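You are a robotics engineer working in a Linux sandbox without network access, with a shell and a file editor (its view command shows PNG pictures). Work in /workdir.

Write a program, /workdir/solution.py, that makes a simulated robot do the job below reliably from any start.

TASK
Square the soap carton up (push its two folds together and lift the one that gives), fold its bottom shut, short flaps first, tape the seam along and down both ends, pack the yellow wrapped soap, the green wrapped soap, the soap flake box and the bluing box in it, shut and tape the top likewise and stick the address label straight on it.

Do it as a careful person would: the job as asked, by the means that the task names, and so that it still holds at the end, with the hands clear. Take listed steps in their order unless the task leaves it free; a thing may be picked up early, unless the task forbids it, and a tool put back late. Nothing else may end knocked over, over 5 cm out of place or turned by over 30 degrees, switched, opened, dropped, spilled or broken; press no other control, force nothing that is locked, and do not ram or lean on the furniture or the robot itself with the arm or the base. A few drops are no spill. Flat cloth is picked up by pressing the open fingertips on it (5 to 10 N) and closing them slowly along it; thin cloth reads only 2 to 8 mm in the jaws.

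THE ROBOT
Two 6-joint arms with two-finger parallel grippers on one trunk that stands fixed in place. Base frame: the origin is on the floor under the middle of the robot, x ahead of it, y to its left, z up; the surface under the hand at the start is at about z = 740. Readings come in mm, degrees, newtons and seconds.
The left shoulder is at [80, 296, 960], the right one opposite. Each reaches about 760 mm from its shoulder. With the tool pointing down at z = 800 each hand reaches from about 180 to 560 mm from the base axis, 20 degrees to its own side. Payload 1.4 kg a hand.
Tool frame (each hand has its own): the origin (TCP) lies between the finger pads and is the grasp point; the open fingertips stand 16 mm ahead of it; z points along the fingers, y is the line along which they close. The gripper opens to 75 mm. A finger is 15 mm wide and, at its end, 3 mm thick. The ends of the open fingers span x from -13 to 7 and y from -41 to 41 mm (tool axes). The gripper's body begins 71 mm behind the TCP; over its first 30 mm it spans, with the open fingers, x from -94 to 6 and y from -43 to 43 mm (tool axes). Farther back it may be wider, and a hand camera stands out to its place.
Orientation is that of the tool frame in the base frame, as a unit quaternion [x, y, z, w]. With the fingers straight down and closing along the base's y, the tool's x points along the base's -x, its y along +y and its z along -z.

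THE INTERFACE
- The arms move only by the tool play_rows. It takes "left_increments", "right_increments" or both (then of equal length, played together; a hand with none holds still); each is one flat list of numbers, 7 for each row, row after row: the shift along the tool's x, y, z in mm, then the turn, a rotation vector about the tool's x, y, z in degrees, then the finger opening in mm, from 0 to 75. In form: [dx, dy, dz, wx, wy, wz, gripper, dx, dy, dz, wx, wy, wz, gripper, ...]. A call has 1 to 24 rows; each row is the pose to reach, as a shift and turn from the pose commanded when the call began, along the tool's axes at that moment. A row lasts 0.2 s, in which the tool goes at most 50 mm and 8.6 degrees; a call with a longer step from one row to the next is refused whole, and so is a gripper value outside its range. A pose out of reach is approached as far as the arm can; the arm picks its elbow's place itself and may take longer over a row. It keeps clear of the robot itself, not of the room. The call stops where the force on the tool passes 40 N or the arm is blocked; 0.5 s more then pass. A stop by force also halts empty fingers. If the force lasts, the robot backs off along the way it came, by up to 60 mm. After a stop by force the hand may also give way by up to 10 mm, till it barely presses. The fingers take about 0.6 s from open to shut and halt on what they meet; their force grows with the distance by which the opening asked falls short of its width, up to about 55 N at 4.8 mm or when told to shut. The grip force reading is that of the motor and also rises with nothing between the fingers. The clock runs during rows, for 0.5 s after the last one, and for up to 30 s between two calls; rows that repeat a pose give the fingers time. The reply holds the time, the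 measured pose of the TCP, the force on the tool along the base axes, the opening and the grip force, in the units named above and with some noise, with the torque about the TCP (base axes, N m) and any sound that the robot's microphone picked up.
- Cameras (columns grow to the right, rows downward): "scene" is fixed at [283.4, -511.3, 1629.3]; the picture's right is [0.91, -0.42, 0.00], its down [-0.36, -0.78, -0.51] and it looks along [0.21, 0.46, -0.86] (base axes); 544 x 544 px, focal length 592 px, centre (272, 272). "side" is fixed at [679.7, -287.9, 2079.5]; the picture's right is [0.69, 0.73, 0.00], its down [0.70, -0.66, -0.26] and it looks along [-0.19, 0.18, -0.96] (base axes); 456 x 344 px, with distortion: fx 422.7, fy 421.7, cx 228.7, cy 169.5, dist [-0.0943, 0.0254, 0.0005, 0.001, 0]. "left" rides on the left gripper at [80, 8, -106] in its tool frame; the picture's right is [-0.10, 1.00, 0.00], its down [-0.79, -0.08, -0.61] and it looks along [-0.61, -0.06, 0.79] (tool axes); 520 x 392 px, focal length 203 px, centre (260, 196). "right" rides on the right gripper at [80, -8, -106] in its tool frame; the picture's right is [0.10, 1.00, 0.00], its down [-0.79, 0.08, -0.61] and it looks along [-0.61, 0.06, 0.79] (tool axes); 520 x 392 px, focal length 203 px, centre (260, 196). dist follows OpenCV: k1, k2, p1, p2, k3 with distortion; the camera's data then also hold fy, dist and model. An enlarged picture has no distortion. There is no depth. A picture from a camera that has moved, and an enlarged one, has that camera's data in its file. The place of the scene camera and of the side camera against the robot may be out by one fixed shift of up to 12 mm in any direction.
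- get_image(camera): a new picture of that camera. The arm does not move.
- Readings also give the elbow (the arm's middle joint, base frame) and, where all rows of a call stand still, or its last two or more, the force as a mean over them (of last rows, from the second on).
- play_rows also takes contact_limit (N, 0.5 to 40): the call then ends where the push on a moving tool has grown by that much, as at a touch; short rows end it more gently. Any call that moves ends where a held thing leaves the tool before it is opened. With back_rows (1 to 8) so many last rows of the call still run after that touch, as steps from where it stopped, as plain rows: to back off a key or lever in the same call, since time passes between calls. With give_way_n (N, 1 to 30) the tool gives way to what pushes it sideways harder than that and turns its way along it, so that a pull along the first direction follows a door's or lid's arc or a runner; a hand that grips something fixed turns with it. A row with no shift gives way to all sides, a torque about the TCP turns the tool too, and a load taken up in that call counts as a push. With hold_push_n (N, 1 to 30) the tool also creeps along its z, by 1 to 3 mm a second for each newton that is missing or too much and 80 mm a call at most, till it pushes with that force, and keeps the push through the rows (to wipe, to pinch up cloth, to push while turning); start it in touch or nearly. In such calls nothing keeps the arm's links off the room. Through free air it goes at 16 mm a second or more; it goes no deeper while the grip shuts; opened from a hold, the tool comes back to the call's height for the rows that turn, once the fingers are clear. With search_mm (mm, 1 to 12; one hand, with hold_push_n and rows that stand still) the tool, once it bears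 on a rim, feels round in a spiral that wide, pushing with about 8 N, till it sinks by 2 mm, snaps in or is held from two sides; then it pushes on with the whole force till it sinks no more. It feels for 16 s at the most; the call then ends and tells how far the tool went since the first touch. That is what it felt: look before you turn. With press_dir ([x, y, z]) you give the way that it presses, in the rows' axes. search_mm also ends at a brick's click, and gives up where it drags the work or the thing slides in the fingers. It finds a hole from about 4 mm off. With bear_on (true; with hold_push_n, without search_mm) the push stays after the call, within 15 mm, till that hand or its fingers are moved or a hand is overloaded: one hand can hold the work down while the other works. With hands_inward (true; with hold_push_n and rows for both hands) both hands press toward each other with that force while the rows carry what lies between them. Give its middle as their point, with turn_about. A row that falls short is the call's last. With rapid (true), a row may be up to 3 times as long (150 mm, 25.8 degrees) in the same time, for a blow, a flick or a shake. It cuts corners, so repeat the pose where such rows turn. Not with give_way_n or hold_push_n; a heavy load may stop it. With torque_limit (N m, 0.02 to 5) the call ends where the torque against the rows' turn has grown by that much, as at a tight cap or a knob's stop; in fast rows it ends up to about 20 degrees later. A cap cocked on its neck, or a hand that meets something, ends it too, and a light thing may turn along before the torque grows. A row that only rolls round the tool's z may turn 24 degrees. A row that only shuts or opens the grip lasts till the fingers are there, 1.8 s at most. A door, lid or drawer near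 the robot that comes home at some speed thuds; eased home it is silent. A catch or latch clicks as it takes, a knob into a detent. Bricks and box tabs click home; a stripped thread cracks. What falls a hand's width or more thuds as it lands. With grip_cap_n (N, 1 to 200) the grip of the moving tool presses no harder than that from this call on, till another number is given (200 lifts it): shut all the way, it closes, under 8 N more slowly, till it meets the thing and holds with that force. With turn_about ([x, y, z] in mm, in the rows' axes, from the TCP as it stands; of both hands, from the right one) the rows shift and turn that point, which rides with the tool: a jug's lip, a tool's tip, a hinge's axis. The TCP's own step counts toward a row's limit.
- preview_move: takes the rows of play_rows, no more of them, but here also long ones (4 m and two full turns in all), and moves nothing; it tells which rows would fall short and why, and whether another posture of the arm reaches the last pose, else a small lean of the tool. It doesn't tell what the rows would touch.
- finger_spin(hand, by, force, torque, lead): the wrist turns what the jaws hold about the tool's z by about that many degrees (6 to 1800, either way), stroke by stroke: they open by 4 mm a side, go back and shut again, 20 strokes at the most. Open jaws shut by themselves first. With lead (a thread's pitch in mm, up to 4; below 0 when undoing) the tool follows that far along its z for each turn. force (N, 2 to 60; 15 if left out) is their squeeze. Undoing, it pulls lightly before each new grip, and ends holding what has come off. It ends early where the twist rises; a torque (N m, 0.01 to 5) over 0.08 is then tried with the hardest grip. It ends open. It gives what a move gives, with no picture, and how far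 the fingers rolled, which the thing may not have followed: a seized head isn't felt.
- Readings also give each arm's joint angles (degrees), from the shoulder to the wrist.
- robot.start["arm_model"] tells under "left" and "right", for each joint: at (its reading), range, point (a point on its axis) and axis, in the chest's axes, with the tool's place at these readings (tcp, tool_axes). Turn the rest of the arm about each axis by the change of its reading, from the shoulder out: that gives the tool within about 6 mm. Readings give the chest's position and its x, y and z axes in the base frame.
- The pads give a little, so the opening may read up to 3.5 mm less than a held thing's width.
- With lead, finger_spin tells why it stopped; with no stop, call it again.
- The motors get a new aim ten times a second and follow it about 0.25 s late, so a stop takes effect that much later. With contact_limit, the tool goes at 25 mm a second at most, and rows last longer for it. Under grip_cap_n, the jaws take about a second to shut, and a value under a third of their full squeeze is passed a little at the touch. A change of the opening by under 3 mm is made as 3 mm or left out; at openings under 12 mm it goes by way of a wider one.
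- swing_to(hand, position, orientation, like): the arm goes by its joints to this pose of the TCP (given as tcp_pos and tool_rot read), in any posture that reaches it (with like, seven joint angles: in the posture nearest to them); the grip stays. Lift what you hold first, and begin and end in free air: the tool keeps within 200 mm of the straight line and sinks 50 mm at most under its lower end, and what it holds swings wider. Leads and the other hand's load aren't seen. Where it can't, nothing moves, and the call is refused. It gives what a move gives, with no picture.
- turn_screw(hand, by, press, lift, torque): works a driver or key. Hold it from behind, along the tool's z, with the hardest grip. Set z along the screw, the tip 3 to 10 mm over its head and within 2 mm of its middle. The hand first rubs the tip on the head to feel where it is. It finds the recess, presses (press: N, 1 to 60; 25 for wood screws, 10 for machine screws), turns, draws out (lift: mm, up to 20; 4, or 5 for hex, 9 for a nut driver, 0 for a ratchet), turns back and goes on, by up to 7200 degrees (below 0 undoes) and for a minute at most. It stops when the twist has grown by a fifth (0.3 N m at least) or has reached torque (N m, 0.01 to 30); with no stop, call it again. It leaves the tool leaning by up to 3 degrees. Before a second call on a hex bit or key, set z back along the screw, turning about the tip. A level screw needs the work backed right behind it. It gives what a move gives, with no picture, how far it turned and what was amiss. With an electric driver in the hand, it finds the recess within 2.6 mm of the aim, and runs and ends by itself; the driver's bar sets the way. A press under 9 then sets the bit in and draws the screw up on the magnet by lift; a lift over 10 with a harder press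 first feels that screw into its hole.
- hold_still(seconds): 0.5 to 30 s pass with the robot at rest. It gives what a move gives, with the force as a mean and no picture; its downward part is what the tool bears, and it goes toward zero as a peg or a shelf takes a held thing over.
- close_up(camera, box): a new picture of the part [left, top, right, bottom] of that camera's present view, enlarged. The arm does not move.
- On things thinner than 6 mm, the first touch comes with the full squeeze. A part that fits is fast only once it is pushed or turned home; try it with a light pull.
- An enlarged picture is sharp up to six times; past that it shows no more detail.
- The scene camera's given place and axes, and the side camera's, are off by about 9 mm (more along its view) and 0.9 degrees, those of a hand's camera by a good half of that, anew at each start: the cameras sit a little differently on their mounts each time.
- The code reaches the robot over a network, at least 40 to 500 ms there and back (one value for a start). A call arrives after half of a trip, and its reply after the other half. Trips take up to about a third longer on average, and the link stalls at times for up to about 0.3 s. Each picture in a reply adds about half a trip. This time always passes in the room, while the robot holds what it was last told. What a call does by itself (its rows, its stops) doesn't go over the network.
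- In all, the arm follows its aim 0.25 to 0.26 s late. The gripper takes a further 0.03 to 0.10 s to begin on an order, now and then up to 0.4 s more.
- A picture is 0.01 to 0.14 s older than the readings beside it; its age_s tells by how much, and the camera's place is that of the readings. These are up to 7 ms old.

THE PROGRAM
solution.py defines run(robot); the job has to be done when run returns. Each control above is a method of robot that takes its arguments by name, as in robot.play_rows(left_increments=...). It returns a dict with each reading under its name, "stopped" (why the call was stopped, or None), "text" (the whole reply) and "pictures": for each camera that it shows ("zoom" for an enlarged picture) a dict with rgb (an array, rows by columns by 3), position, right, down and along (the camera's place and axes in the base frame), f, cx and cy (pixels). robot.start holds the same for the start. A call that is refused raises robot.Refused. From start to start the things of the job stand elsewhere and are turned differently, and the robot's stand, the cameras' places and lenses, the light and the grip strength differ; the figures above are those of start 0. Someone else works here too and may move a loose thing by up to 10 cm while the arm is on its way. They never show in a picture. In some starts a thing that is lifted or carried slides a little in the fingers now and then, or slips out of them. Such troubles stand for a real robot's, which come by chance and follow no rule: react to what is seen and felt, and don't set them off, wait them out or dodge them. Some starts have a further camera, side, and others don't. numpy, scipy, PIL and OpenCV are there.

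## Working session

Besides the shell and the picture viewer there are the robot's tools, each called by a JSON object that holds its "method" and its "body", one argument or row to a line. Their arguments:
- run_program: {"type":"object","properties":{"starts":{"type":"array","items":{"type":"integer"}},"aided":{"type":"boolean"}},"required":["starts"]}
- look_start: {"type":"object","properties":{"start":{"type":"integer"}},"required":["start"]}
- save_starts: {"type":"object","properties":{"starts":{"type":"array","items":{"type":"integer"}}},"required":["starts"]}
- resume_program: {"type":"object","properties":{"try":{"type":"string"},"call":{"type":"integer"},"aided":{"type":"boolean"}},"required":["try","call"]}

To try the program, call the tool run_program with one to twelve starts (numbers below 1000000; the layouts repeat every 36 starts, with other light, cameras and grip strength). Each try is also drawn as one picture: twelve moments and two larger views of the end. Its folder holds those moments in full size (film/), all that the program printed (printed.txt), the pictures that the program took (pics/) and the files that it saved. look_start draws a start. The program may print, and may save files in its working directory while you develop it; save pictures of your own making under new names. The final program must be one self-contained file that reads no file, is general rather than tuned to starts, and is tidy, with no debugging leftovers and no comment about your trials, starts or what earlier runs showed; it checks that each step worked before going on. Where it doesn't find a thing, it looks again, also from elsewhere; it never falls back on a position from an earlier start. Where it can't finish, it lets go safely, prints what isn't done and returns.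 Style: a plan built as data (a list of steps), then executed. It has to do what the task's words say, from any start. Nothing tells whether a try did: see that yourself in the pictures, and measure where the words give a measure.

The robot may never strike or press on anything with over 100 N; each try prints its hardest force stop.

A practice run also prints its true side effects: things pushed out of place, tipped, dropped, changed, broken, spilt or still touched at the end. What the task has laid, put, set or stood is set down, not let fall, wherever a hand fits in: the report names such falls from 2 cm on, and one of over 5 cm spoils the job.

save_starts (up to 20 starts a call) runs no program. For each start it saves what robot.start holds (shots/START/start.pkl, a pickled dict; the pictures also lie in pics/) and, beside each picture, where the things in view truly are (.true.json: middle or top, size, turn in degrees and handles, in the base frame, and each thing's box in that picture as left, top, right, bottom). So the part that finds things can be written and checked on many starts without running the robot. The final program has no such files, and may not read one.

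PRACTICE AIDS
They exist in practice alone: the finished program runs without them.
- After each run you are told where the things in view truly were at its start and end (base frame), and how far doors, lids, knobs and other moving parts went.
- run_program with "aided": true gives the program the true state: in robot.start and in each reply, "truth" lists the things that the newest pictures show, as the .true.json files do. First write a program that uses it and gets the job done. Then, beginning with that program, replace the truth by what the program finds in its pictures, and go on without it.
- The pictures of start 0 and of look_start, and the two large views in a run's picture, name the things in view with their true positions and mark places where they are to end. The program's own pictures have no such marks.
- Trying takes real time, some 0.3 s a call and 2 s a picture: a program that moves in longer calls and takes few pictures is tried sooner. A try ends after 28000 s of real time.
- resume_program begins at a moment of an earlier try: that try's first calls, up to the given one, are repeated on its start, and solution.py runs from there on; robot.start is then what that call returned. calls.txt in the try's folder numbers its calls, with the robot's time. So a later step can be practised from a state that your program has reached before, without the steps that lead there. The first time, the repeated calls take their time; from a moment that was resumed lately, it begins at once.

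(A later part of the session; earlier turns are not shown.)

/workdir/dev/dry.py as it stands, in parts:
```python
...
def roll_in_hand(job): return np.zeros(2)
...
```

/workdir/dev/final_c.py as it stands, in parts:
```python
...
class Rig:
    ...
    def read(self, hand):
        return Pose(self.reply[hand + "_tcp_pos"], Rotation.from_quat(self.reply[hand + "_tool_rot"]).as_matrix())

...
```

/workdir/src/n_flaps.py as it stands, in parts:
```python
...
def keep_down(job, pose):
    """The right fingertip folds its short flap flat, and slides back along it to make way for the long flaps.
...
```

```bash
cd /workdir; cat dev/dry.py; ls dev; wc -l src/* solution.py
```

```text
import sys
exec(open('/workdir/dev/lib.py').read())
V=int(os.environ.get('V',0)); DEV.notes=False; DEV.now=0
_log=log
def log(*a):
    if V: _log(*a)
    if a[0]=='   spot' and a[2]<11: MOVES.append('(%s %d)'%(a[1][0],a[2]))
def where(): return '/'.join('%s:%d'%(f.name,f.lineno) for f in traceback.extract_stack() if f.filename[-14:-3].count('_') and f.filename.startswith('/workdir/src') and 'd_rig' not in f.filename)[-34:]
class Fake:
    class Refused(Exception): pass
    def __init__(s):
        s.P={'left':Pose((317,235,1004),DOWN),'right':Pose((271,-17,958),DOWN)}; s.g={h:75. for h in HANDS}; s.t=0; s.job=None; s.pics=0; s.bad={}
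        s.start=s.reply(); s.start['pictures']={'scene':dict(rgb=np.zeros((8,8,3),np.uint8),f=1,cx=1,cy=1,position=(0,0,0),right=(1,0,0),down=(0,1,0),along=(0,0,1))}
    def reply(s):
        r=dict(time_s=s.t,stopped=None,text='heard: rip\n' if s.job and s.job.holding.get('right',(0,))[0]=='gun' else '',pictures={})
        if r['text'] and 'rip' in s.job.rig.heard and s.job.rig.aim['right'].p[2]>1 and getattr(s,'cut',0): r['text']='heard: snap'
        for h in HANDS:
            r[h+'_tcp_pos']=s.P[h].p; r[h+'_tool_rot']=Rotation.from_matrix(s.P[h].R).as_quat(); r[h+'_ft_force']=(0,0,0); r[h+'_joint angles']=[0]*7
            o=s.g[h]
            if o==0 and s.job:
                j=s.job; p=s.P[h].p
                if h in j.holding: n=j.holding[h][0]; o=21.8 if n=='gun' else .4 if n=='label' else GOODS[n][1][1]
                elif any(np.linalg.norm(g.pose.p-p)<40 for g in j.goods.values()): o=min(j.goods.values(),key=lambda g:np.linalg.norm(g.pose.p-p)).size[1]
                elif np.linalg.norm(j.gun((-205,30,0))-p)<50: o=21.8
                elif s.what.endswith('long flap'): o=2.6
                elif s.what.endswith('short flaps'): o=7.5
                elif 'label' in s.what: o=.4
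            r[h+'_opening']=o
        return r
    def flag(s,k,v):
        if k.startswith('limit') and v>-2 or k=='arms' and ('label' in s.what and v>-8 or v>4) or k=='l~robot' and v>-9 or k=='strain fold_long_flap' and v>-10.5: return
        s.bad[k]=min(s.bad.get(k,99),round(v))
    def play_rows(s,**k):
        rows={h:np.reshape(k[h+'_increments'],(-1,7)) for h in HANDS if h+'_increments' in k}; P0=dict(s.P); j=s.job
        for i in range(len(next(iter(rows.values())))):
            for h,r in rows.items():
                P=P0[h]@Pose(r[i,:3],turn(r[i,3:6])); a,b=s.P[h].gap(P); assert a<50.01 and b<8.61,(a,b); s.P[h]=P; s.g[h]=r[i,6]
            s.t+=.2
            if not j.carton: continue
            B={}
            for h in HANDS:
                P=j.rig.to_true(h,s.P[h]); q=inverse(h,P); B[h]=np.vstack([hand_balls(h,P,round(s.g[h]),q),placed(P,j.rig.held[h])])
                if h in rows:
                    room=j.rig.room(h,s.P[h])
                    if room<1: s.flag('limit %s J%d'%(h[0],1+np.minimum(q-SAFE_RANGE[:,0],SAFE_RANGE[:,1]-q).argmin()),room)
                    for n,bl in dict(j.things(),clutter=j.clutter,robot=ROBOT).items():
                        if n=='carton': continue
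                        c=clearances(B[h],bl)
                        if c.min()<3 and not (c.argmin()<len(FINGER_BALLS)*2 and (n[:6] in s.what or n=='gun' and 'tape' in s.what or n=='feeder' and 'label' in s.what or n in GOODS and (s.what in ('make room','bring the goods within reach') or s.what.startswith('pack')))): s.flag('%s~%s'%(h[0],n[:7])+('(%d)@%s'%(c.argmin()-2*len(FINGER_BALLS),where()) if V else ''),c.min())
            d=balls_apart(B['left'],B['right']).min()
            if d<10: s.flag('arms',d)
        s.t+=1.0; return s.reply()
    def hold_still(s,seconds): s.t+=seconds; return s.reply()
def survey_stub(job):
    job.__dict__.update(pload('dev/jobs/%d.pkl'%LAYOUT)); 
    if os.environ.get('R'):
        rnd=np.random.default_rng(int(os.environ['R'])*100+LAYOUT); name=list(GOODS)[rnd.integers(4)]
        for _ in range(200):
            a=rnd.uniform(0,360); g=job.goods[name]; g=Block(Pose(g.pose.p+rnd.uniform(40,100)*vec(cos(a),sin(a),0),rz(rnd.uniform(-25,25))@g.pose.R),g.size)
            if clearances(g.dots(),job.obstacles(name)).min()>8 and job.table.holds(g.corners(),5).all(): job.goods[name]=g; break
        job.table.near+=rnd.choice([-5,0,5]); job.table.left+=rnd.choice([-5,0,5])
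    for h in HANDS: job.rig.robot.P[h]=forward(h,SURVEY[h][-1])
    job.rig.reply=job.rig.robot.reply()
    for h in HANDS: job.rig.told[h]=job.rig.read(h); job.rig.aim[h]=job.rig.pose(h); job.rig.led[h]=inverse(h,job.rig.aim[h])
def teleport(job):
    for h in HANDS: job.rig.robot.P[h]=REST[h]
    job.rig.reply=job.rig.robot.reply()
    for h in HANDS: job.rig.told[h]=job.rig.read(h); job.rig.aim[h]=job.rig.pose(h); job.rig.led[h]=inverse(h,job.rig.aim[h])
def see_carton(job,*f,**k): job.rig.robot.pics+=3; return 0
def see_close(job,model,guess,size,hand): job.rig.robot.pics+=2; return guess

def roll_in_hand(job): return np.zeros(2)
def tape_shows(job, views): return True
Rig.look_at = lambda *a, **k: []
_loosen=slide_plan
def slide_plan(job,name):
    p=_loosen(job,name); out.append('     slide %s %s %s'%(name[:5],job.goods[name].pose.p[:2].round(),p and (p[0],p[2][:2].round().tolist()))); return p
_put=put
def put(job,hand,place,*a):
    if hand=='left': MOVES.append(job.holding[hand][0][0]+('' if robot.what.startswith('pack') else '*'))
    _put(job,hand,place,*a)
def check_stub(job): stand_back(job)
def dev_gun(job,tag): job.rig.robot.cut=tag=='bottom'
def dev_note(job,tag): pass
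_tune=tune
def tune(*a,**k):
    x,left=_tune(*a,**k); who=sys._getframe(1).f_code.co_qualname.split('.')[0]
    if left>6 and who not in ('PickPlan','slide_plan'): robot.flag('strain '+who,-left)
    return x,left
if os.environ.get('OFF'):
    _carry=carry; OFF=[float(v) for v in os.environ['OFF'].split(',')]
    def carry(job,*a):
        _carry(job,*a); P=job.carton.pose; job.carton.pose=Pose(P.p+(OFF[0],OFF[1],0),rz(OFF[2])@P.R)
    def bring_to_work(job,*a): pass
def slide(rig,hand,press,shift):
    rig.go(hand,press.shifted(14*UP),press,press.shifted(shift),press.shifted(shift+45*UP)); return shift
for LAYOUT in [int(a) for a in sys.argv[1:]] or sorted(int(os.path.basename(f)[:-4]) for f in glob.glob('dev/jobs/*.pkl')):
    robot=Fake(); job=robot.job=Job(robot); out=[]; MOVES=[]; c0=time.process_time()
    for what,step,*args in PLAN[:int(os.environ.get("N",99))]:
        if os.environ.get('Q') and step not in (survey,make_room,draw_near,gather_goods,pack):
            if step==turn_upright: job.carton=at_work(job,SHUT); robot.what='x'; [setattr(robot,'job',None), None]; teleport(job); robot.job=job
            continue
        robot.what=what; robot.bad={}; t0=robot.t; c1=time.process_time(); log('---',what)
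        try: {survey:survey_stub,check_label:check_stub}.get(step,step)(job,*args)
        except Trouble as e: pdump('dev/dry%d.pkl'%LAYOUT,job,robot); out.append('   TROUBLE %s: %s %s'%(what,e,[f.name for f in traceback.extract_tb(e.__traceback__)][1:])); break
        finally:
            if robot.bad: out.append('   %s: %s'%(what,robot.bad))
        log('    t %.0f cpu %.1f'%(robot.t-t0,time.process_time()-c1))
    print('layout',LAYOUT,'sim %.0f s, %d pics, cpu %.0f'%(robot.t,robot.pics,time.process_time()-c0),*MOVES,*['\n'+o for o in out],flush=True)
007_start0.free
007_start0.trk
007_start21.free
007_start21.trk
ba.py
ba2.py
ba3.py
c1.py
c2.py
c3.py
c4.py
c5.py
c6.py
c7.py
c8.py
c9.py
cache.out
cache.py
cal
ck
ck_old
cv.py
dbg.py
dbg_old.py
dry.out
dry.py
dry10.pkl
dry14.pkl
dry19.pkl
dry2.out
dry30.pkl
dry31.pkl
dry35.pkl
dry4.pkl
dry5.pkl
dry8.pkl
dry9.pkl
dryA.out
dryB.out
e1.py
e10.py
e11.py
e12.py
e13.py
e14.py
e15.py
e16.py
e17.py
e18.py
e19.py
e2.py
e20.py
e21.py
e22.py
e23.py
e24.py
e25.py
e26.py
e27.py
e28.py
e29.py
e3.py
e30.py
e31.py
e32.py
e33.py
e34.py
e35.py
e36.py
e37.py
e38.py
e39.py
e4.py
e40.py
e41.py
e5.py
e6.py
e7.py
e8.py
e9.py
ed.py
ends.py
f1.py
fa.py
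final_a.py
final_b.py
final_c.py
fl.py
fl2.py
g1.py
g10.py
g2.py
g3.py
g4.py
g5.py
g6.py
g7.py
g8.py
g9.py
jobs
k.py
k2.py
k3.py
k4.py
k5.py
kin.py
lb.py
lg
lib.py
lib0.py
log.txt
m0.png
m1.png
m2.png
map.py
mont.py
o1.py
o1.txt
o2.py
o2.txt
o3.py
o5.py
o6.py
opt.py
opt0.py
opt_flip.py
opt_res.py
p1.py
p2.py
p3.py
p4.py
p5.py
p6.py
r1.py
r10.py
r11.py
r2.py
r3.py
r3a.txt
r3b.txt
r4.py
r5.py
r6.py
r7.py
r8.py
r9.py
replay.py
rp_081_start1010.pkl
rp_081_start1011.pkl
rp_081_start1012.pkl
rp_081_start1013.pkl
rp_081_start1014.pkl
rp_081_start1016.pkl
rp_081_start1025.pkl
rp_081_start1026.pkl
rp_081_start1027.pkl
rp_081_start1028.pkl
rp_081_start1029.pkl
rp_081_start1030.pkl
rp_083_start1038.pkl
rp_083_start1041.pkl
rp_083_start1042.pkl
rp_087_start1052.pkl
rp_x.pkl
rp_y.pkl
s1.py
s2.py
smoke.py
solution_080.py
sq.py
sv
t.png
t1.py
t2.png
t2.py
tile.py
tips.py
tn.py
tp.py
truth.py
unused.py
v1.py
v2.py
v3.py
v4.py
v5.py
vlib.py
x1.py
x2.py
x3.py
yaws.py
   181 src/a_base.py
    68 src/b_shape.py
   238 src/c_calib.py
   173 src/d_rig.py
   194 src/e_plan.py
    53 src/f_carton.py
    20 src/g_gun.py
   166 src/h_see.py
   216 src/i_things.py
   217 src/j_job.py
   316 src/k_goods.py
   218 src/l_square.py
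   162 src/m_turn.py
   209 src/n_flaps.py
   263 src/o_tape.py
   110 src/p_label.py
    99 src/y_run.py
  2834 solution.py
  5737 total
```

```bash
cd /workdir; cat src/n_flaps.py; cat dev/lib.py | head -40; diff dev/final_b.py solution.py
```

```text
# ---------------------------------------------------------------- folding the flaps

KEPT_AT = 27


def creasing_plan(job, hand):
    """An open hand's pose, by flap angle, as one finger folds its short flap in and the other stays outside."""
    side = -SIDE[hand]

    def pose(x, angle, gap=0.0):
        toward, left, spin = blend(x[:9], angle, (0, 70, 131))
        box, radius = job.carton.squared(), np.interp(angle, (0, 90), (66, 58))
        return on_flap(box, hand, angle, radius, x[9], leaning(box, toward, side * left, spin), gap, 75, -side)

    def stances(x):
        box = job.carton.squared()
        return [Stance({hand: pose(x, angle, gap)}, carton_blocks(box, {"far": 0, "near": 0, hand: angle}, solid=False), {hand: 75})
                for angle, gap in ((0, 20), (0, 0), (35, 0), (70, 0), (100, 0), (131, 0))]

    x = tune(stances, (0, 25, 0, 0, 15, 0, 0, 0, 0, -35), (15, 15, 20, 12, 12, 12, 8, 3, 3, 10), job.obstacles("carton"))[0]
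    log('  crease', hand, x, round(DEV.strain, 1))  # DEV
    return functools.partial(pose, x)


def keeping_plan(job):
    """The closed right hand's pose, by flap angle and distance from the hinge, on its short flap."""
    def pose(x, angle, gap=0.0, radius=60):
        box = job.carton.pose
        return on_flap(box, "right", angle, radius, x[6], leaning(box, *blend(x[:6], angle, (0, 95))), gap)

    def stances(x):
        return [Stance({"right": pose(x, *place)}, carton_blocks(job.carton.pose, {"far": far, "near": near, "right": place[0]}))
                for *place, far, near in ((0, 20, 0, 0), (0, 0, 0, 0), (95, 0, KEPT_AT, 43, 30), (95, 0, KEPT_AT, 72, 0))]

    x = tune(stances, (-10, -12, -90, 0, -22, -90, -14), (12, 4, 10, 10, 4, 10, 8), job.obstacles("carton"))[0]
    log('  keep', x, round(DEV.strain, 1))  # DEV
    return functools.partial(pose, x)


def keep_down(job, pose):
    """The right fingertip folds its short flap flat, and slides back along it to make way for the long flaps.
    Gives how much higher it has come to rest than it would on the flat flap."""
    rig, box = job.rig, job.carton.pose

    def push(angle, radius):
        firmly = np.interp(angle, (50, 95), (2, 1))
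        return pushing("right", pose(angle, 0, radius), firmly * flap_push(box, "right", angle, radius))

    rig.go("right", *[push(angle, 60) for angle in np.linspace(0, 48, 6)], step=15)
    rig.go("right", *[push(angle, 60) for angle in np.linspace(58, 98, 5)], step=15, rest=10)
    rig.go("right", *[push(95, radius) for radius in (45, 36, KEPT_AT)], step=8, rest=1)
    for _ in range(3):
        _, along, height = box.inv()(rig.pose("right")(TIP) - pose(95, 0, KEPT_AT)(TIP) + box.p)
        log('   kept at', round(along, 1), round(height, 1))  # DEV
        if along < 4:
            break
        rig.go("right", rig.aim["right"].shifted(-0.8 * along * box.R[:, 1]), step=6, rest=1)
    dev_note(job, 'kept')  # DEV
    job.keeping = [pose(95, 0, KEPT_AT), pose(0, 25)]
    return height


def fold_short_flaps(job):
    """Each flap is pinched against its wall, so that it stays down; over the goods, the right one is held down instead."""
    rig, creasing = job.rig, ["left"] if job.packed else list(HANDS)

    def plan():
        poses = {h: creasing_plan(job, h) if h in creasing else keeping_plan(job) for h in HANDS}
        return {h: poses[h](0, 20) for h in HANDS}, poses

    poses = approach(job, plan, {h: 75 * (h in creasing) for h in HANDS})
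    box = job.carton.squared()

    def push(hand, angle):
        return pushing(hand, poses[hand](angle), flap_push(box, hand, angle, 60), vec(0, SIDE[hand] * 39, 14))

    rig.follow({h: [poses[h](0)] for h in HANDS}, step=20)
    first = [h for h in creasing if job.carton.upper[h] > 45] or creasing
    for hands in filter(None, (first, [h for h in creasing if h not in first])):
        rig.follow({h: [push(h, angle) for angle in np.linspace(0, 131, 14)] for h in hands}, step=20, rest=1)
        dev_note(job, '131')  # DEV
        rig.work_fingers({h: poses[h](131) for h in hands}, 0, rest=6)
    doubtful = [h for h in creasing if not 5.5 < rig.opening(h) < 10.5]
    height = keep_down(job, poses["right"]) if job.packed else 0
    if not job.packed:
        rig.wait(3)
    dev_note(job, 'pinched')  # DEV
    rig.work_fingers({h: poses[h](131) for h in creasing}, 75, rest=2)
    rig.follow({h: [poses[h](angle) for angle in (115, 100, 85, 70)] + [poses[h](70).backed(70)] for h in creasing}, step=25)
    job.carton = Carton(box, 90, {**job.carton.upper, "right": 95.0, **dict.fromkeys(creasing, 104.0)}, job.carton.lower)
    if height < -15:
        job.carton.upper["right"] = 20.0
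        raise Trouble("the fingertip has slid off the right flap")
    if height > 8:
        doubtful.append("right")
    stand_back(job, creasing)
    see_carton(job, *doubtful, reach=24, swing=8)
    if min(job.carton.upper[h] for h in HANDS) < 80:
        raise Trouble("a short flap has sprung back")


def flap_grip(box, flap, angle, x, off=0.0):
    """The left hand on the left end of a long flap, or this far off over its corner."""
    tilt, radius, along = x[0], 62 + limited(x[1], 10) + off * sin(38), 96 + limited(x[2], 13) + off * cos(38)
    frame, side = flap_frame(box, flap, angle), box.R[:, 1]
    return Pose(frame((0, 0, radius)) + along * side, tool_axes(-side * cos(tilt) - frame.R[:, 2] * sin(tilt), -frame.R[:, 2]))


def winding(box, flap, angle, x, twist=3.0):
    """The pose to command so that the gripped flap comes to this angle."""
    pose = pushing("left", flap_grip(box, flap, angle, x), -3.5 * UP)
    return Pose(pose.p, turn(-twist * flap_frame(box, flap, 0).R[:, 1]) @ pose.R)


def fold_long_flap(job, flap):
    """The left hand rolls it most of the way down and lets it spring back to about half."""
    rig = job.rig

    def plan():
        box, start = job.carton.pose, job.carton.upper[flap]
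        others = carton_blocks(box, {f: angle for f, angle in job.carton.upper.items() if f != flap})

        def stances(x):
            for angle, off, opening in ((start, 55, 30), (start, 0, 30), (35, 0, 4), (54, 0, 4), (64, 0, 4), (x[3], 0, 4), (45, 65, 25)):
                yield Stance({"left": flap_grip(box, flap, angle, x, off)}, others, {"left": opening})
            yield Stance({"left": winding(box, flap, x[3], x)})

        x = tune(stances, (20, 0, 0, 74), (15, 3, 2, 1.6), job.obstacles("carton"))[0]
        log('  grip', flap, x, round(DEV.strain, 1))  # DEV
        return {"left": flap_grip(box, flap, start, x, 55)}, x

    if job.packed and not job.keeping and max(job.carton.upper[f] for f in LONG_FLAPS) < 25:
        fold_short_flaps(job)
    x = approach(job, plan, {"left": 32}, flap)
    box, start = job.carton.pose, job.carton.upper[flap]
    close_in(rig, "left", flap_grip(box, flap, start, x, 55), flap_grip(box, flap, start, x))
    rig.set_grip("left", 0)
    if not 1 < rig.opening("left") < 6:
        raise Trouble(f"the fingers missed the {flap} flap")

    wound = functools.partial(winding, box, flap, x=x)
    rig.go("left", wound(start, twist=0), *[wound(angle) for angle in np.linspace(start + 7, max(start + 7, 32), 5)], step=15, rest=1)
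    dev_note(job, '35')  # DEV
    if job.keeping and flap == "near":
        rig.go("right", *job.keeping, step=15)
        job.keeping = None
        dev_note(job, 'unkept')  # DEV
    rig.go("left", *[wound(angle) for angle in np.linspace(40, x[3], 5)], step=15, rest=2, may_stop=True)
    rig.wait(9 if job.packed else 3)
    dev_note(job, '72')  # DEV
    rig.go("left", flap_grip(box, flap, 60, x), flap_grip(box, flap, 45, x), step=15, spin=8)
    rig.set_grip("left", 25, rest=2)
    rig.go("left", flap_grip(box, flap, 45, x, 70), step=20)
    job.carton.upper[flap] = 42.0
    dev_note(job, 'released')  # DEV
    see_carton(job, flap)
    if job.carton.upper[flap] < 30:
        raise Trouble(f"the {flap} flap has sprung back")


def straddle(box, x, height, aside=0.0):
    """The open left hand across the seam, a fingertip over each long flap."""
    axes = leaning(box, 0, x[1], -90)
    return Pose(box((aside, x[0], LONG_HINGE + BOARD / 2 + height)) - axes @ vec(-5, 0, 15), axes)


def press_flaps_shut(job):
    """Presses both long flaps flat with the left hand and keeps them so; gives that hand's pose."""
    rig, ajar = job.rig, [flap for flap in LONG_FLAPS if job.carton.upper[flap] < 80]

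    def plan():
        box = job.carton.pose

        def stances(x):
            return [Stance({"left": straddle(box, x, 85)}, openings={"left": 75}),
                    Stance({"left": straddle(box, x, 0)}, carton_blocks(box, SHUT), {"left": 55})]

        x = tune(stances, (80, 38), (5, 10), job.obstacles("carton"))[0]
        return {"left": straddle(box, x, 90)}, functools.partial(straddle, box, x)

    across = approach(job, plan, {"left": 75}, *ajar)
    if not in_place(job, 55, 13):
        raise Trouble("the carton has been moved")
    far, near = (FLAP * sin(min(job.carton.upper[flap], 55)) for flap in LONG_FLAPS)
    aside = (near - far) / 2 - np.clip((near - far) / 2, -2.5, 2.5)
    rig.go("left", across(86, aside), step=15, rest=1)
    rig.settle("left", across(86, aside), tries=1)
    lag = (rig.aim["left"].p - rig.pose("left").p) * (1, 1, 0)
    rig.go("left", across(55, aside).shifted(lag), pushing("left", across(30, aside), -4 * UP), step=15, rest=1)
    rig.go("left", pushing("left", across(0), -12 * UP), grip=55, step=10, rest=3)
    dev_note(job, 'pressed')  # DEV
    if rig.pose("left").p[2] > across(12).p[2]:
        raise Trouble("the long flaps do not go down")
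    unpressed, job.pressing = job.carton, True
    job.carton = Carton(unpressed.pose, 90, SHUT, unpressed.lower)
    see_carton(job, *LONG_FLAPS)
    escaped = {flap: job.carton.upper[flap] for flap in LONG_FLAPS if job.carton.upper[flap] < 80}
    if escaped:
        job.carton.upper = {**unpressed.upper, **dict.fromkeys(ajar, 50.0), **escaped}
        raise Trouble("a long flap has escaped the fingers")
    return across(0)


def end_pressing(job):
    """Without the left hand on them, the long flaps may spring back to half open."""
    if job.pressing:
        job.mishaps = [Carton(job.carton.pose, 90, {**job.carton.upper, **dict.fromkeys(LONG_FLAPS, 52.0)}, job.carton.lower)]
    job.pressing = False
import glob, os
os.chdir('/workdir/dev')
for f in sorted(glob.glob('/workdir/src/[a-y]_*.py')) + ['/workdir/dev/dbg.py']:
    exec(compile(open(f).read(), f, 'exec'))
os.chdir('/workdir')
def log(*a): print(*a, flush=True)
def save(img, name='t'): cv2.imwrite(f'/workdir/dev/{name}.png', img[..., ::-1])
def grid_of(ims, cols):
    h = max(i.shape[0] for i in ims); w = max(i.shape[1] for i in ims)
    ims = [np.pad(i, ((0, h - i.shape[0]), (0, w - i.shape[1]), (0, 0))) for i in ims]
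    ims += [np.zeros_like(ims[0])] * (-len(ims) % cols)
    return np.vstack([np.hstack(ims[i:i + cols]) for i in range(0, len(ims), cols)])
def why(stances,obstacles=[]):
    for i,s in enumerate(stances):
        for h,p in s.poses.items():
            q=inverse(h,p); B=hand_balls(h,p,s.openings.get(h,0),q)
            c=clearances(B,s.work+[TABLE_TOP]); d=clearances(B,list(obstacles)+s.others+ROBOT); n=len(FINGER_BALLS)*2
            print('   ',i,h[0],np.round(q).astype(int),'finger %.0f body %.0f(%d) obst %.0f(%d)'%(c[20:n].min(),c[n:].min(),c[n:].argmin(),d.min(),d.argmin()-n),'strain %.1f'%strain(s,list(obstacles)).max())
def ck(run, what):
    """the job as it was after a step of a run"""
    for l in open('/workdir/runs/%s/log.txt' % run):
        if l.startswith('DONE') and what in l:
            t = float(l.split(' t=')[1].split()[0]); m = os.path.getmtime('/workdir/runs/%s/log.txt' % run)
            c = [f for f in glob.glob('/workdir/dev/ck/*.pkl') if abs(float(os.path.basename(f).split('_')[0]) - t) < 0.06 and os.path.getmtime(f) < m + 1]
            job = pload(max(c, key=os.path.getmtime))[1]; Stance.offsets = job.rig.offsets
            return job
def pics_of(run):
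    import json
    for f in sorted(glob.glob('/workdir/runs/%s/pics/*.png' % run)):
        d = json.load(open(f[:-4] + '.json')); d['rgb'] = cv2.imread(f)[..., ::-1].copy(); yield os.path.basename(f)[:-4], d
def survey_views(run, count=13):
    """calibrated views of a run's survey, from its pictures alone"""
    R = type('R', (), {})(); R.start = pickle.load(open('/workdir/shots/0/start.pkl', 'rb')); rig = Rig(R); V = []; last = {}
    for name, d in list(pics_of(run)):
        cam = name.split('_')[1]
        if name.startswith('000') or len(V) >= count: continue
        v = View(d, cam)
        if cam in HANDS: v.joints = inverse(cam, v.told @ rig.nominal_mounts[cam].inv())
        V.append(v)
    k = -1
1272c1272
<     """The block of one of the goods, lying flat or else on its side near one of these places (on what bears it),
---
>     """The block of one of the goods, lying flat, on its side or on its end near one of these places (on what bears it),
1274c1274,1275
<     colour, (length, width, height) = GOODS[name]
---
>     colour, flat = GOODS[name]
>     ways = (flat, Pose(flat[2] / 2 * UP)), (flat[[0, 2, 1]], Pose(flat[1] / 2 * UP)), (flat, Pose(flat[0] / 2 * UP, ry(-90)))
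1276,1277c1277,1278
<     for size, place in itertools.product((vec(length, width, height), vec(length, height, width)), places):
<         pose, match = best_fit(views, good_model(colour, size), [place.shifted(size[2] / 2 * UP)], 110, reach, 90, screens)
---
>     for (size, resting), place in itertools.product(ways, places):
>         pose, match = best_fit(views, good_model(colour, size), [place @ resting], 110, reach, 90, screens)
1329c1330
<         self.holding, self.pressing, self.lost = {}, False, {}
---
>         self.holding, self.pressing, self.lost, self.firmness = {}, False, {}, 1.0
1528c1529,1536
< def both_ways(good):
---
> def on_end(good):
>     return good.pose.R[2, 0] > 0.5
> 
> 
> def ways_round(good):
>     """The same block in each frame in which it can be taken."""
>     if on_end(good):
>         return [Block(good.pose @ Pose(R=rx(a)), np.abs(rx(a) @ good.size)) for a in (0, 180, 90, 270)]
1567c1575
<                for way in both_ways(good) for pitch in (6, 22))
---
>                for way in ways_round(good) for pitch in (6, 22))
1571c1579,1580
<     """How a hand takes one of the goods: which way round, where, and leaning how far there and in the carton."""
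---
>     """How a hand takes one of the goods: which way round, where, and leaning how far there and in the carton.
>     One that stands on end is taken aslant, so that it can be laid flat."""
1574,1575c1583,1585
<         plans = []
<         for good in both_ways(job.goods[name]):
---
>         plans, upended = [], on_end(job.goods[name])
>         most_lean = 0.1 if upended else 22
>         for good in ways_round(job.goods[name]):
1578c1588
<                 for stance in grasp_stances(hand, good, grasp, limited(x[2], 22)):
---
>                 for stance in grasp_stances(hand, good, grasp, limited(x[2], most_lean)):
1584c1594
<             usual = (8 + 4 * to_pack, 4 * to_pack, 0, -SLOTS[name] / 5)
---
>             usual = (20, 46, 0, 0) if upended else (8 + 4 * to_pack, 4 * to_pack, 0, -SLOTS[name] / 5)
1588c1598,1599
<         self.grasp, self.lean, self.packing_lean = good_grasp(self.good.size, *x[:2]), limited(x[2], 22), x[3]
---
>         self.grasp, self.lean, self.packing_lean = good_grasp(self.good.size, *x[:2]), limited(x[2], most_lean), x[3]
>         self.laying = good_grasp(self.good.size, x[0], min(x[1], 48))
1632c1643
<     job.take_up(hand, name, Pose(pose.inv()(rig.pose(hand).p) * (1, 0, 1), grasp.R), balls)
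---
>     job.take_up(hand, name, Pose(pose.inv()(rig.pose(hand).p) * (1, 0, 1), plan.laying.R), balls)
1729c1740
<         plan = strained > EASY and attempt < 5 and slide_plan(job, name)
---
>         plan = strained > EASY and attempt < 5 and not on_end(job.goods[name]) and slide_plan(job, name)
1772c1783
<     if not free_spot(job, name, PickPlan(job, name, "left").grasp, for_right):
---
>     if not free_spot(job, name, PickPlan(job, name, "left").laying, for_right):
1782c1793
<     while others and not free_spot(job, name, PickPlan(job, name, "left").grasp, True):
---
>     while others and not free_spot(job, name, PickPlan(job, name, "left").laying, True):
1930c1941
<         if in_way(job, name) or worth_moving and free_spot(job, name, PickPlan(job, name, "left").grasp, False):
---
>         if in_way(job, name) or worth_moving and free_spot(job, name, PickPlan(job, name, "left").laying, False):
2070,2071c2081,2083
<     and ending early if it has slipped out; then checks that it stands as the result should."""
<     rig, squeeze = job.rig, 6.4 if result.lower == SHUT else 4.8
---
>     and ending early if it has slipped out; then checks that it stands as the result should.
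>     After a pinch that fails, which a firm one may do by stalling an arm, the next is a little lighter."""
>     rig, squeeze = job.rig, job.firmness * (6.4 if result.lower == SHUT else 4.8)
2094c2106,2110
<     shifts = pinch_evenly(rig, job.carton.pose, stages[0][0], leans, squeeze)
---
>     try:
>         shifts = pinch_evenly(rig, job.carton.pose, stages[0][0], leans, squeeze)
>     except Trouble:
>         job.firmness = max(job.firmness - 0.06, 0.8)
>         raise
2125,2126c2141,2143
<     """Lifted near its nearer end, the lying carton swings to hang by that end, and is set down so."""
<     result = at_work(job, job.carton.lower)
---
>     """Lifted near its nearer end, the lying carton swings to hang by that end, and is set down so.
>     It is drawn back as it rises if its far end would sweep over something."""
>     result, things = at_work(job, job.carton.lower), np.vstack([block.dots() for block in job.obstacles("carton")])
2129c2146,2148
<         swing = ahead(level_frame(box), (-36, box.p[2] - TABLE - 5), (-24, 142), (4, 184), (34, 210))
---
>         frame = level_frame(box)
>         back = 20 * sum(clearances(things, [span(frame, (0, far), (-125, 125), (0, 100))]).min() < 8 for far in (180, 163, 146))
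>         swing = ahead(frame, (-36, box.p[2] - TABLE - 5), (-24 - 0.3 * back, 142), (4 - 0.7 * back, 184), (34 - back, 210))
2216c2235
<     Tells whether it has come to rest on the flap."""
---
>     Gives how much higher it has come to rest than it would on the flat flap."""
2232c2251
<     return -14 < height < 8
---
>     return height
2254a2274
>     height = keep_down(job, poses["right"]) if job.packed else 0
2257,2258d2276
<     elif not keep_down(job, poses["right"]):
<         doubtful.append("right")
2261a2280,2284
>     if height < -15:
>         job.carton.upper["right"] = 20.0
>         raise Trouble("the fingertip has slid off the right flap")
>     if height > 8:
>         doubtful.append("right")
2572,2573c2595,2597
< def tape_shows(job):
<     """Whether tape is seen all along the seam and well down both ends, more orange or shinier than the card beside it."""
---
> def tape_shows(job, views):
>     """Whether tape is seen all along the seam and well down both ends, more orange or shinier than the card beside it.
>     At the rim of a glare it has the colour of card, so a lone spot on the seam may lack."""
2578c2602
<     views, contrasts = job.rig.look_at(job.carton.pose.p, 380), []
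---
>     contrasts = []
2582c2606
<         contrast = np.maximum(excess[:, 0] - excess[:, 2], excess[:, 0])
---
>         contrast = np.maximum(excess[:, 0] - excess[:, 2], excess.max(1))
2588c2612,2613
<     return ((best > 0.12) | np.isinf(best)).all()
---
>     on_seam, on_ends = np.split(np.isfinite(best) & (best < 0.12), [8])
>     return not (on_ends.any() or (on_seam[1:] & on_seam[:-1]).any())
2604,2606c2629,2633
<     if not (tape_shows(job) and unbroken):
<         see_carton(job, *LONG_FLAPS)
<         raise Trouble("the tape does not run the whole way")
---
>     if unbroken and (tape_shows(job, job.rig.look_at(job.carton.pose.p, 380)) or tape_shows(job, look_from_elsewhere(job))):
>         return
>     stand_back(job)
>     see_carton(job, *LONG_FLAPS)
>     raise Trouble("the tape does not run the whole way")
2790c2817
<     except (Trouble, arguments[0].rig.robot.Refused) as trouble:
---
>     except (Trouble, ValueError, arguments[0].rig.robot.Refused) as trouble:
```

```bash
cd /workdir; export OMP_NUM_THREADS=1 OPENBLAS_NUM_THREADS=1
python3 - <<'E'
s=open('dev/dry.py').read()
s=s.replace("def roll_in_hand(job):","_keep=keep_down\ndef keep_down(job,pose):\n    _keep(job,pose); return np.float64(-6)\ndef roll_in_hand(job):",1)
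open('dev/dry.py','w').write(s)
E
(python3 dev/dry.py 30 > dev/dryA.out 2>&1 &) ; python3 dev/dry.py 8 > dev/dryB.out 2>&1; sleep 8; cat dev/dryA.out dev/dryB.out; sed -n '/^def tape_shows/,$p' src/o_tape.py; grep -n "def look_from_elsewhere" -A14 src/*.py
```

```text
layout 30 sim 1049 s, 137 pics, cpu 76 y* s* g s b 
   square the carton up: {'r~gun': -2} 
   turn it upright: {'l~robot': -19} 
   fold the top's near long flap: {'strain fold_long_flap': -17, 'l~robot': -16} 
   tape the top: {'l~feeder': -3} 
   stick the label on: {'strain label_plan': -10, 'l~feeder': -37}
layout 8 sim 1085 s, 147 pics, cpu 73 y* s* y g s b 
   stick the label on: {'l~feeder': -42}
def tape_shows(job, views):
    """Whether tape is seen all along the seam and well down both ends, more orange or shinier than the card beside it.
    At the rim of a glare it has the colour of card, so a lone spot on the seam may lack."""
    top, wall = LONG_HINGE + BOARD / 2, HALF_LENGTH + BOARD / 2
    spots = [(y, top) for y in np.linspace(-105, 105, 8)] + [(side * wall, top - depth) for side in (-1, 1) for depth in (14, 32)]
    points = job.carton.pose([[(x, y, z) for x in (-45, -9, 0, 9, 45)] for y, z in spots])
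    normals = np.array([UP if z == top else np.sign(y) * job.carton.pose.R[:, 1] for y, z in spots])
    contrasts = []
    for view in views:
        logs = np.log(view.sample(cv2.blur(view.rgb, (3, 3)), points) + 8.0)
        excess = np.median(logs[:, 1:4], axis=1) - logs[:, [0, 4]].mean(1)
        contrast = np.maximum(excess[:, 0] - excess[:, 2], excess.max(1))
        behind = hidden(view.pose.p, points.reshape(-1, 3), job.carton.blocks()).reshape(points.shape[:2])
        rays = view.pose.p - points[:, 2]
        facing = (normals * rays).sum(1) > 0.17 * np.linalg.norm(rays, axis=1)
        contrasts.append(np.where((view.sees(points) & ~behind).all(1) & facing, contrast, -np.inf))
    log('  tape', *['%s %s' % (v.camera[0], np.round(100 * np.maximum(c, -0.99)).astype(int)) for v, c in zip(views, contrasts)])  # DEV
    keep(job, 'tape', views, job.carton.model(), job.carton.pose, 380)  # DEV
    best = np.max(contrasts, axis=0)
    on_seam, on_ends = np.split(np.isfinite(best) & (best < 0.12), [8])
    return not (on_ends.any() or (on_seam[1:] & on_seam[:-1]).any())


def tape(job):
    bring_to_work(job, 42, 9)
    for flap in LONG_FLAPS:
        if job.carton.upper[flap] < 30:
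            fold_long_flap(job, flap)
    ready_gun(job)
    across, hold = press_flaps_shut(job), far_hold_plan(job)
    aim_gun(job)
    unbroken = run_tape(job, across, hold)
    end_pressing(job)
    lay_gun(job, job.gun)
    stand_back(job)
    see_carton(job, reach=32, swing=10)
    if unbroken and (tape_shows(job, job.rig.look_at(job.carton.pose.p, 380)) or tape_shows(job, look_from_elsewhere(job))):
        return
    stand_back(job)
    see_carton(job, *LONG_FLAPS)
    raise Trouble("the tape does not run the whole way")
src/j_job.py:76:def look_from_elsewhere(job):
src/j_job.py-77-    return look_round(job, (1, 3, 5))
src/j_job.py-78-
src/j_job.py-79-
src/j_job.py-80-def sure(found, least, what):
src/j_job.py-81-    pose, match = found
src/j_job.py-82-    if match < least:
src/j_job.py-83-        raise Trouble(f"the {what} is not to be seen")
src/j_job.py-84-    return pose
src/j_job.py-85-
src/j_job.py-86-
src/j_job.py-87-def survey(job):
src/j_job.py-88-    """Calibrates arms and cameras by views of the table, and finds all things in them."""
src/j_job.py-89-    rig = job.rig
src/j_job.py-90-    views = look_round(job)
```

```bash
cd /workdir; ./mkfinal; cp solution.py dev/final_d.py; python3 -m py_compile solution.py && echo ok; grep -c DEV solution.py
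```

```text
unused attr angle 331
2834 solution.py
08:31:13
ok
0
```

{"method": "run_program", "body": {
  "starts": [1055,1056,1057,1058,1059,1060,1061,1062,1063,1064,1065,1066]
}}

```text
start 1055: the program ran to its end; ended at 1399 s after 758 calls; force stops 0; side effects: none; picture: runs/088_start1055/film.png
truly, at the start (base frame, mm): wrapped soap middle [379.0, -20.0, 759.0], turned -178.0 degrees; soap carton inside top [356.0, -197.0, 828.0], turned -83.0 degrees; wrapped soap middle [381.0, 127.0, 759.0], turned 53.0 degrees; soap flake box middle [527.0, 180.0, 759.0], turned -106.0 degrees; bluing box middle [551.0, 59.0, 756.0], turned 83.0 degrees; address label middle [663.0, -14.0, 815.0], turned -78.0 degrees; soap carton left bottom flap middle [307.0, -168.0, 749.0], turned to 0.0 degrees (shut 90.0, open 0.0); soap carton front bottom flap middle [307.0, -204.0, 742.0], turned to 0.0 degrees (shut 90.0, open 0.0); soap carton left wall middle [396.0, -157.0, 749.0], turned to 2.0 degrees (shut 90.0, open 0.0); soap carton back bottom flap middle [329.0, -372.0, 752.0], turned to 0.0 degrees (shut 90.0, open 0.0); soap carton back wall middle [422.0, -360.0, 752.0], turned to 178.0 degrees (shut 90.0, open 0.0); soap carton left top flap middle [485.0, -146.0, 749.0], turned to 0.0 degrees (shut 90.0, open 0.0); soap carton front top flap middle [493.0, -180.0, 742.0], turned to 0.0 degrees (shut 90.0, open 0.0); soap carton right bottom flap middle [337.0, -406.0, 745.0], turned to -0.0 degrees (shut 90.0, open 0.0); soap carton right wall middle [426.0, -395.0, 745.0], turned to 2.0 degrees (shut 90.0, open 0.0); soap carton back top flap middle [515.0, -349.0, 752.0], turned to 0.0 degrees (shut 90.0, open 0.0)
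truly, at the end (base frame, mm): soap carton middle [501.0, -145.0, 792.0], turned -52.0 degrees; wrapped soap middle [472.0, -189.0, 765.0], turned 128.0 degrees; wrapped soap middle [416.0, -230.0, 765.0], turned -54.0 degrees; soap flake box middle [473.0, -187.0, 803.0], turned 128.0 degrees; bluing box middle [414.0, -230.0, 800.0], turned 128.0 degrees; address label middle [395.0, -233.0, 845.0], turned -142.0 degrees; soap carton back wall middle [364.0, -252.0, 792.0], turned to 90.5 degrees (shut 90.0, open 0.0); soap carton back top flap middle [398.0, -225.0, 843.0], turned to 90.2 degrees (shut 90.0, open 0.0); soap carton right top flap middle [481.0, -261.0, 839.0], turned to 89.9 degrees (shut 90.0, open 0.0); soap carton left top flap middle [384.0, -135.0, 828.0], turned to 104.8 degrees (shut 90.0, open 0.0); soap carton back bottom flap middle [398.0, -225.0, 742.0], turned to 90.0 degrees (shut 90.0, open 0.0); soap carton front top flap middle [467.0, -171.0, 843.0], turned to 90.2 degrees (shut 90.0, open 0.0); soap carton right wall middle [507.0, -295.0, 792.0], turned to 89.5 degrees (shut 90.0, open 0.0); soap carton left wall middle [358.0, -102.0, 792.0], turned to 89.5 degrees (shut 90.0, open 0.0); soap carton left bottom flap middle [384.0, -136.0, 751.0], turned to 97.5 degrees (shut 90.0, open 0.0); soap carton front bottom flap middle [467.0, -171.0, 742.0], turned to 90.0 degrees (shut 90.0, open 0.0)
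truly, parts that move: soap carton left bottom flap turns from 90 (shut) to 0 (open) degrees: 0 at the start, 0 to 172 on the way, 97.5 at the end; soap carton front bottom flap turns from 90 (shut) to 0 (open) degrees: 0 at the start, -1.3 to 91 on the way, 90 at the end; soap carton left wall turns from 90 (shut) to 0 (open) degrees: 2 at the start, 2 to 135 on the way, 89.5 at the end; soap carton back bottom flap turns from 90 (shut) to 0 (open) degrees: 0 at the start, -0.4 to 90.9 on the way, 90 at the end; soap carton back wall turns from 90 (shut) to 0 (open) degrees: 178 at the start, 45 to 178 on the way, 90.5 at the end; soap carton left top flap turns from 90 (shut) to 0 (open) degrees: 0 at the start, 0 to 172 on the way, 104.8 at the end; soap carton front top flap turns from 90 (shut) to 0 (open) degrees: 0 at the start, -1.6 to 90.3 on the way, 90.2 at the end; soap carton right bottom flap turns from 90 (shut) to 0 (open) degrees: -0 at the start, -0 to 172 on the way, 89.7 at the end
pack the yellow wrapped soap: stopped: stopped in row 4 (right hand): the held thing left the tool; the commanded pose is now the measured one
tape the top: the tape gun has been moved
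The carton is packed, taped and labelled.

start 1056: the program ran to its end; ended at 1178 s after 614 calls; force stops 0; side effects: none; picture: runs/088_start1056/film.png
truly, at the start (base frame, mm): wrapped soap middle [320.0, -39.0, 759.0], turned 27.0 degrees; soap carton inside top [454.0, -197.0, 828.0], turned -104.0 degrees; wrapped soap middle [345.0, 158.0, 759.0], turned -39.0 degrees; soap flake box middle [445.0, -9.0, 759.0], turned -17.0 degrees; bluing box middle [488.0, 88.0, 756.0], turned 65.0 degrees; address label middle [594.0, 69.0, 815.0], turned -105.0 degrees; soap carton front bottom flap middle [407.0, -185.0, 742.0], turned to 0.0 degrees (shut 90.0, open 0.0); soap carton left bottom flap middle [419.0, -152.0, 749.0], turned to 0.0 degrees (shut 90.0, open 0.0); soap carton back bottom flap middle [365.0, -349.0, 752.0], turned to 0.0 degrees (shut 90.0, open 0.0); label feeder middle [619.0, 62.0, 777.0], turned -105.0 degrees; soap carton right bottom flap middle [360.0, -384.0, 745.0], turned to -0.0 degrees (shut 90.0, open 0.0); soap carton left wall middle [506.0, -174.0, 749.0], turned to 2.0 degrees (shut 90.0, open 0.0); soap carton back wall middle [456.0, -372.0, 752.0], turned to 178.0 degrees (shut 90.0, open 0.0); soap carton right wall middle [447.0, -407.0, 745.0], turned to 2.0 degrees (shut 90.0, open 0.0); soap carton left top flap middle [594.0, -196.0, 749.0], turned to 0.0 degrees (shut 90.0, open 0.0); soap carton front top flap middle [589.0, -231.0, 742.0], turned to 0.0 degrees (shut 90.0, open 0.0)
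truly, at the end (base frame, mm): wrapped soap middle [463.0, -202.0, 765.0], turned -53.0 degrees; soap carton inside top [423.0, -206.0, 748.0], turned -54.0 degrees; wrapped soap middle [404.0, -243.0, 765.0], turned 126.0 degrees; soap flake box middle [464.0, -199.0, 803.0], turned 126.0 degrees; bluing box middle [404.0, -241.0, 800.0], turned -53.0 degrees; address label middle [391.0, -232.0, 845.0], turned -145.0 degrees; soap carton back wall middle [354.0, -260.0, 792.0], turned to 91.4 degrees (shut 90.0, open 0.0); soap carton back top flap middle [389.0, -235.0, 843.0], turned to 90.1 degrees (shut 90.0, open 0.0); soap carton right top flap middle [469.0, -272.0, 839.0], turned to 89.8 degrees (shut 90.0, open 0.0); soap carton back bottom flap middle [389.0, -235.0, 742.0], turned to 90.0 degrees (shut 90.0, open 0.0); soap carton left top flap middle [378.0, -142.0, 828.0], turned to 104.8 degrees (shut 90.0, open 0.0); soap carton front top flap middle [458.0, -181.0, 843.0], turned to 89.8 degrees (shut 90.0, open 0.0); soap carton right wall middle [495.0, -307.0, 792.0], turned to 88.6 degrees (shut 90.0, open 0.0); soap carton left wall middle [353.0, -109.0, 792.0], turned to 88.6 degrees (shut 90.0, open 0.0); soap carton left bottom flap middle [379.0, -143.0, 751.0], turned to 97.7 degrees (shut 90.0, open 0.0); soap carton front bottom flap middle [458.0, -181.0, 742.0], turned to 90.0 degrees (shut 90.0, open 0.0)
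truly, parts that move: soap carton front bottom flap turns from 90 (shut) to 0 (open) degrees: 0 at the start, -0.1 to 90.7 on the way, 90 at the end; soap carton left bottom flap turns from 90 (shut) to 0 (open) degrees: 0 at the start, 0 to 172 on the way, 97.7 at the end; soap carton back bottom flap turns from 90 (shut) to 0 (open) degrees: 0 at the start, -0.3 to 90.6 on the way, 90 at the end; soap carton right bottom flap turns from 90 (shut) to 0 (open) degrees: -0 at the start, -0 to 172 on the way, 89.7 at the end; soap carton left wall turns from 90 (shut) to 0 (open) degrees: 2 at the start, 2 to 135 on the way, 88.6 at the end; soap carton back wall turns from 90 (shut) to 0 (open) degrees: 178 at the start, 45 to 178 on the way, 91.4 at the end; soap carton right wall turns from 90 (shut) to 0 (open) degrees: 2 at the start, 2 to 135 on the way, 88.6 at the end; soap carton left top flap turns from 90 (shut) to 0 (open) degrees: 0 at the start, 0 to 172 on the way, 104.8 at the end
The carton is packed, taped and labelled.

start 1057: the program ran to its end; ended at 1252 s after 651 calls; force stops 0; side effects: none; picture: runs/088_start1057/film.png
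truly, at the start (base frame, mm): soap carton middle [451.0, -162.0, 742.0], turned -96.0 degrees; wrapped soap middle [457.0, 68.0, 759.0], turned 154.0 degrees; soap carton inside top [406.0, -157.0, 828.0], turned -96.0 degrees; wrapped soap middle [381.0, 178.0, 759.0], turned -108.0 degrees; soap flake box middle [567.0, 171.0, 759.0], turned -1.0 degrees; bluing box middle [494.0, 282.0, 756.0], turned -143.0 degrees; address label middle [702.0, 76.0, 815.0], turned -68.0 degrees; soap carton left bottom flap middle [365.0, -117.0, 749.0], turned to 0.0 degrees (shut 90.0, open 0.0); soap carton front bottom flap middle [357.0, -152.0, 742.0], turned to 0.0 degrees (shut 90.0, open 0.0); soap carton left wall middle [454.0, -127.0, 749.0], turned to 2.0 degrees (shut 90.0, open 0.0); soap carton back bottom flap middle [339.0, -321.0, 752.0], turned to 0.0 degrees (shut 90.0, open 0.0); soap carton left top flap middle [544.0, -136.0, 749.0], turned to 0.0 degrees (shut 90.0, open 0.0); soap carton right bottom flap middle [340.0, -356.0, 745.0], turned to -0.0 degrees (shut 90.0, open 0.0); soap carton back wall middle [433.0, -330.0, 752.0], turned to 178.0 degrees (shut 90.0, open 0.0); soap carton front top flap middle [544.0, -171.0, 742.0], turned to 0.0 degrees (shut 90.0, open 0.0); soap carton right wall middle [429.0, -366.0, 745.0], turned to 2.0 degrees (shut 90.0, open 0.0)
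truly, at the end (base frame, mm): wrapped soap middle [470.0, -179.0, 765.0], turned 123.0 degrees; soap carton inside top [427.0, -181.0, 748.0], turned -57.0 degrees; wrapped soap middle [407.0, -217.0, 765.0], turned 123.0 degrees; soap flake box middle [466.0, -182.0, 803.0], turned 122.0 degrees; bluing box middle [404.0, -221.0, 800.0], turned -54.0 degrees; address label middle [395.0, -206.0, 845.0], turned -147.0 degrees; soap carton back wall middle [358.0, -234.0, 792.0], turned to 92.3 degrees (shut 90.0, open 0.0); soap carton back top flap middle [394.0, -210.0, 843.0], turned to 90.1 degrees (shut 90.0, open 0.0); soap carton right top flap middle [470.0, -250.0, 839.0], turned to 89.9 degrees (shut 90.0, open 0.0); soap carton back bottom flap middle [394.0, -210.0, 742.0], turned to 90.0 degrees (shut 90.0, open 0.0); soap carton right wall middle [495.0, -285.0, 792.0], turned to 87.7 degrees (shut 90.0, open 0.0); soap carton left top flap middle [386.0, -116.0, 828.0], turned to 104.6 degrees (shut 90.0, open 0.0); soap carton front top flap middle [463.0, -157.0, 843.0], turned to 89.9 degrees (shut 90.0, open 0.0); soap carton left wall middle [361.0, -82.0, 792.0], turned to 87.7 degrees (shut 90.0, open 0.0); soap carton left bottom flap middle [386.0, -117.0, 752.0], turned to 97.8 degrees (shut 90.0, open 0.0); soap carton front bottom flap middle [463.0, -157.0, 742.0], turned to 90.0 degrees (shut 90.0, open 0.0)
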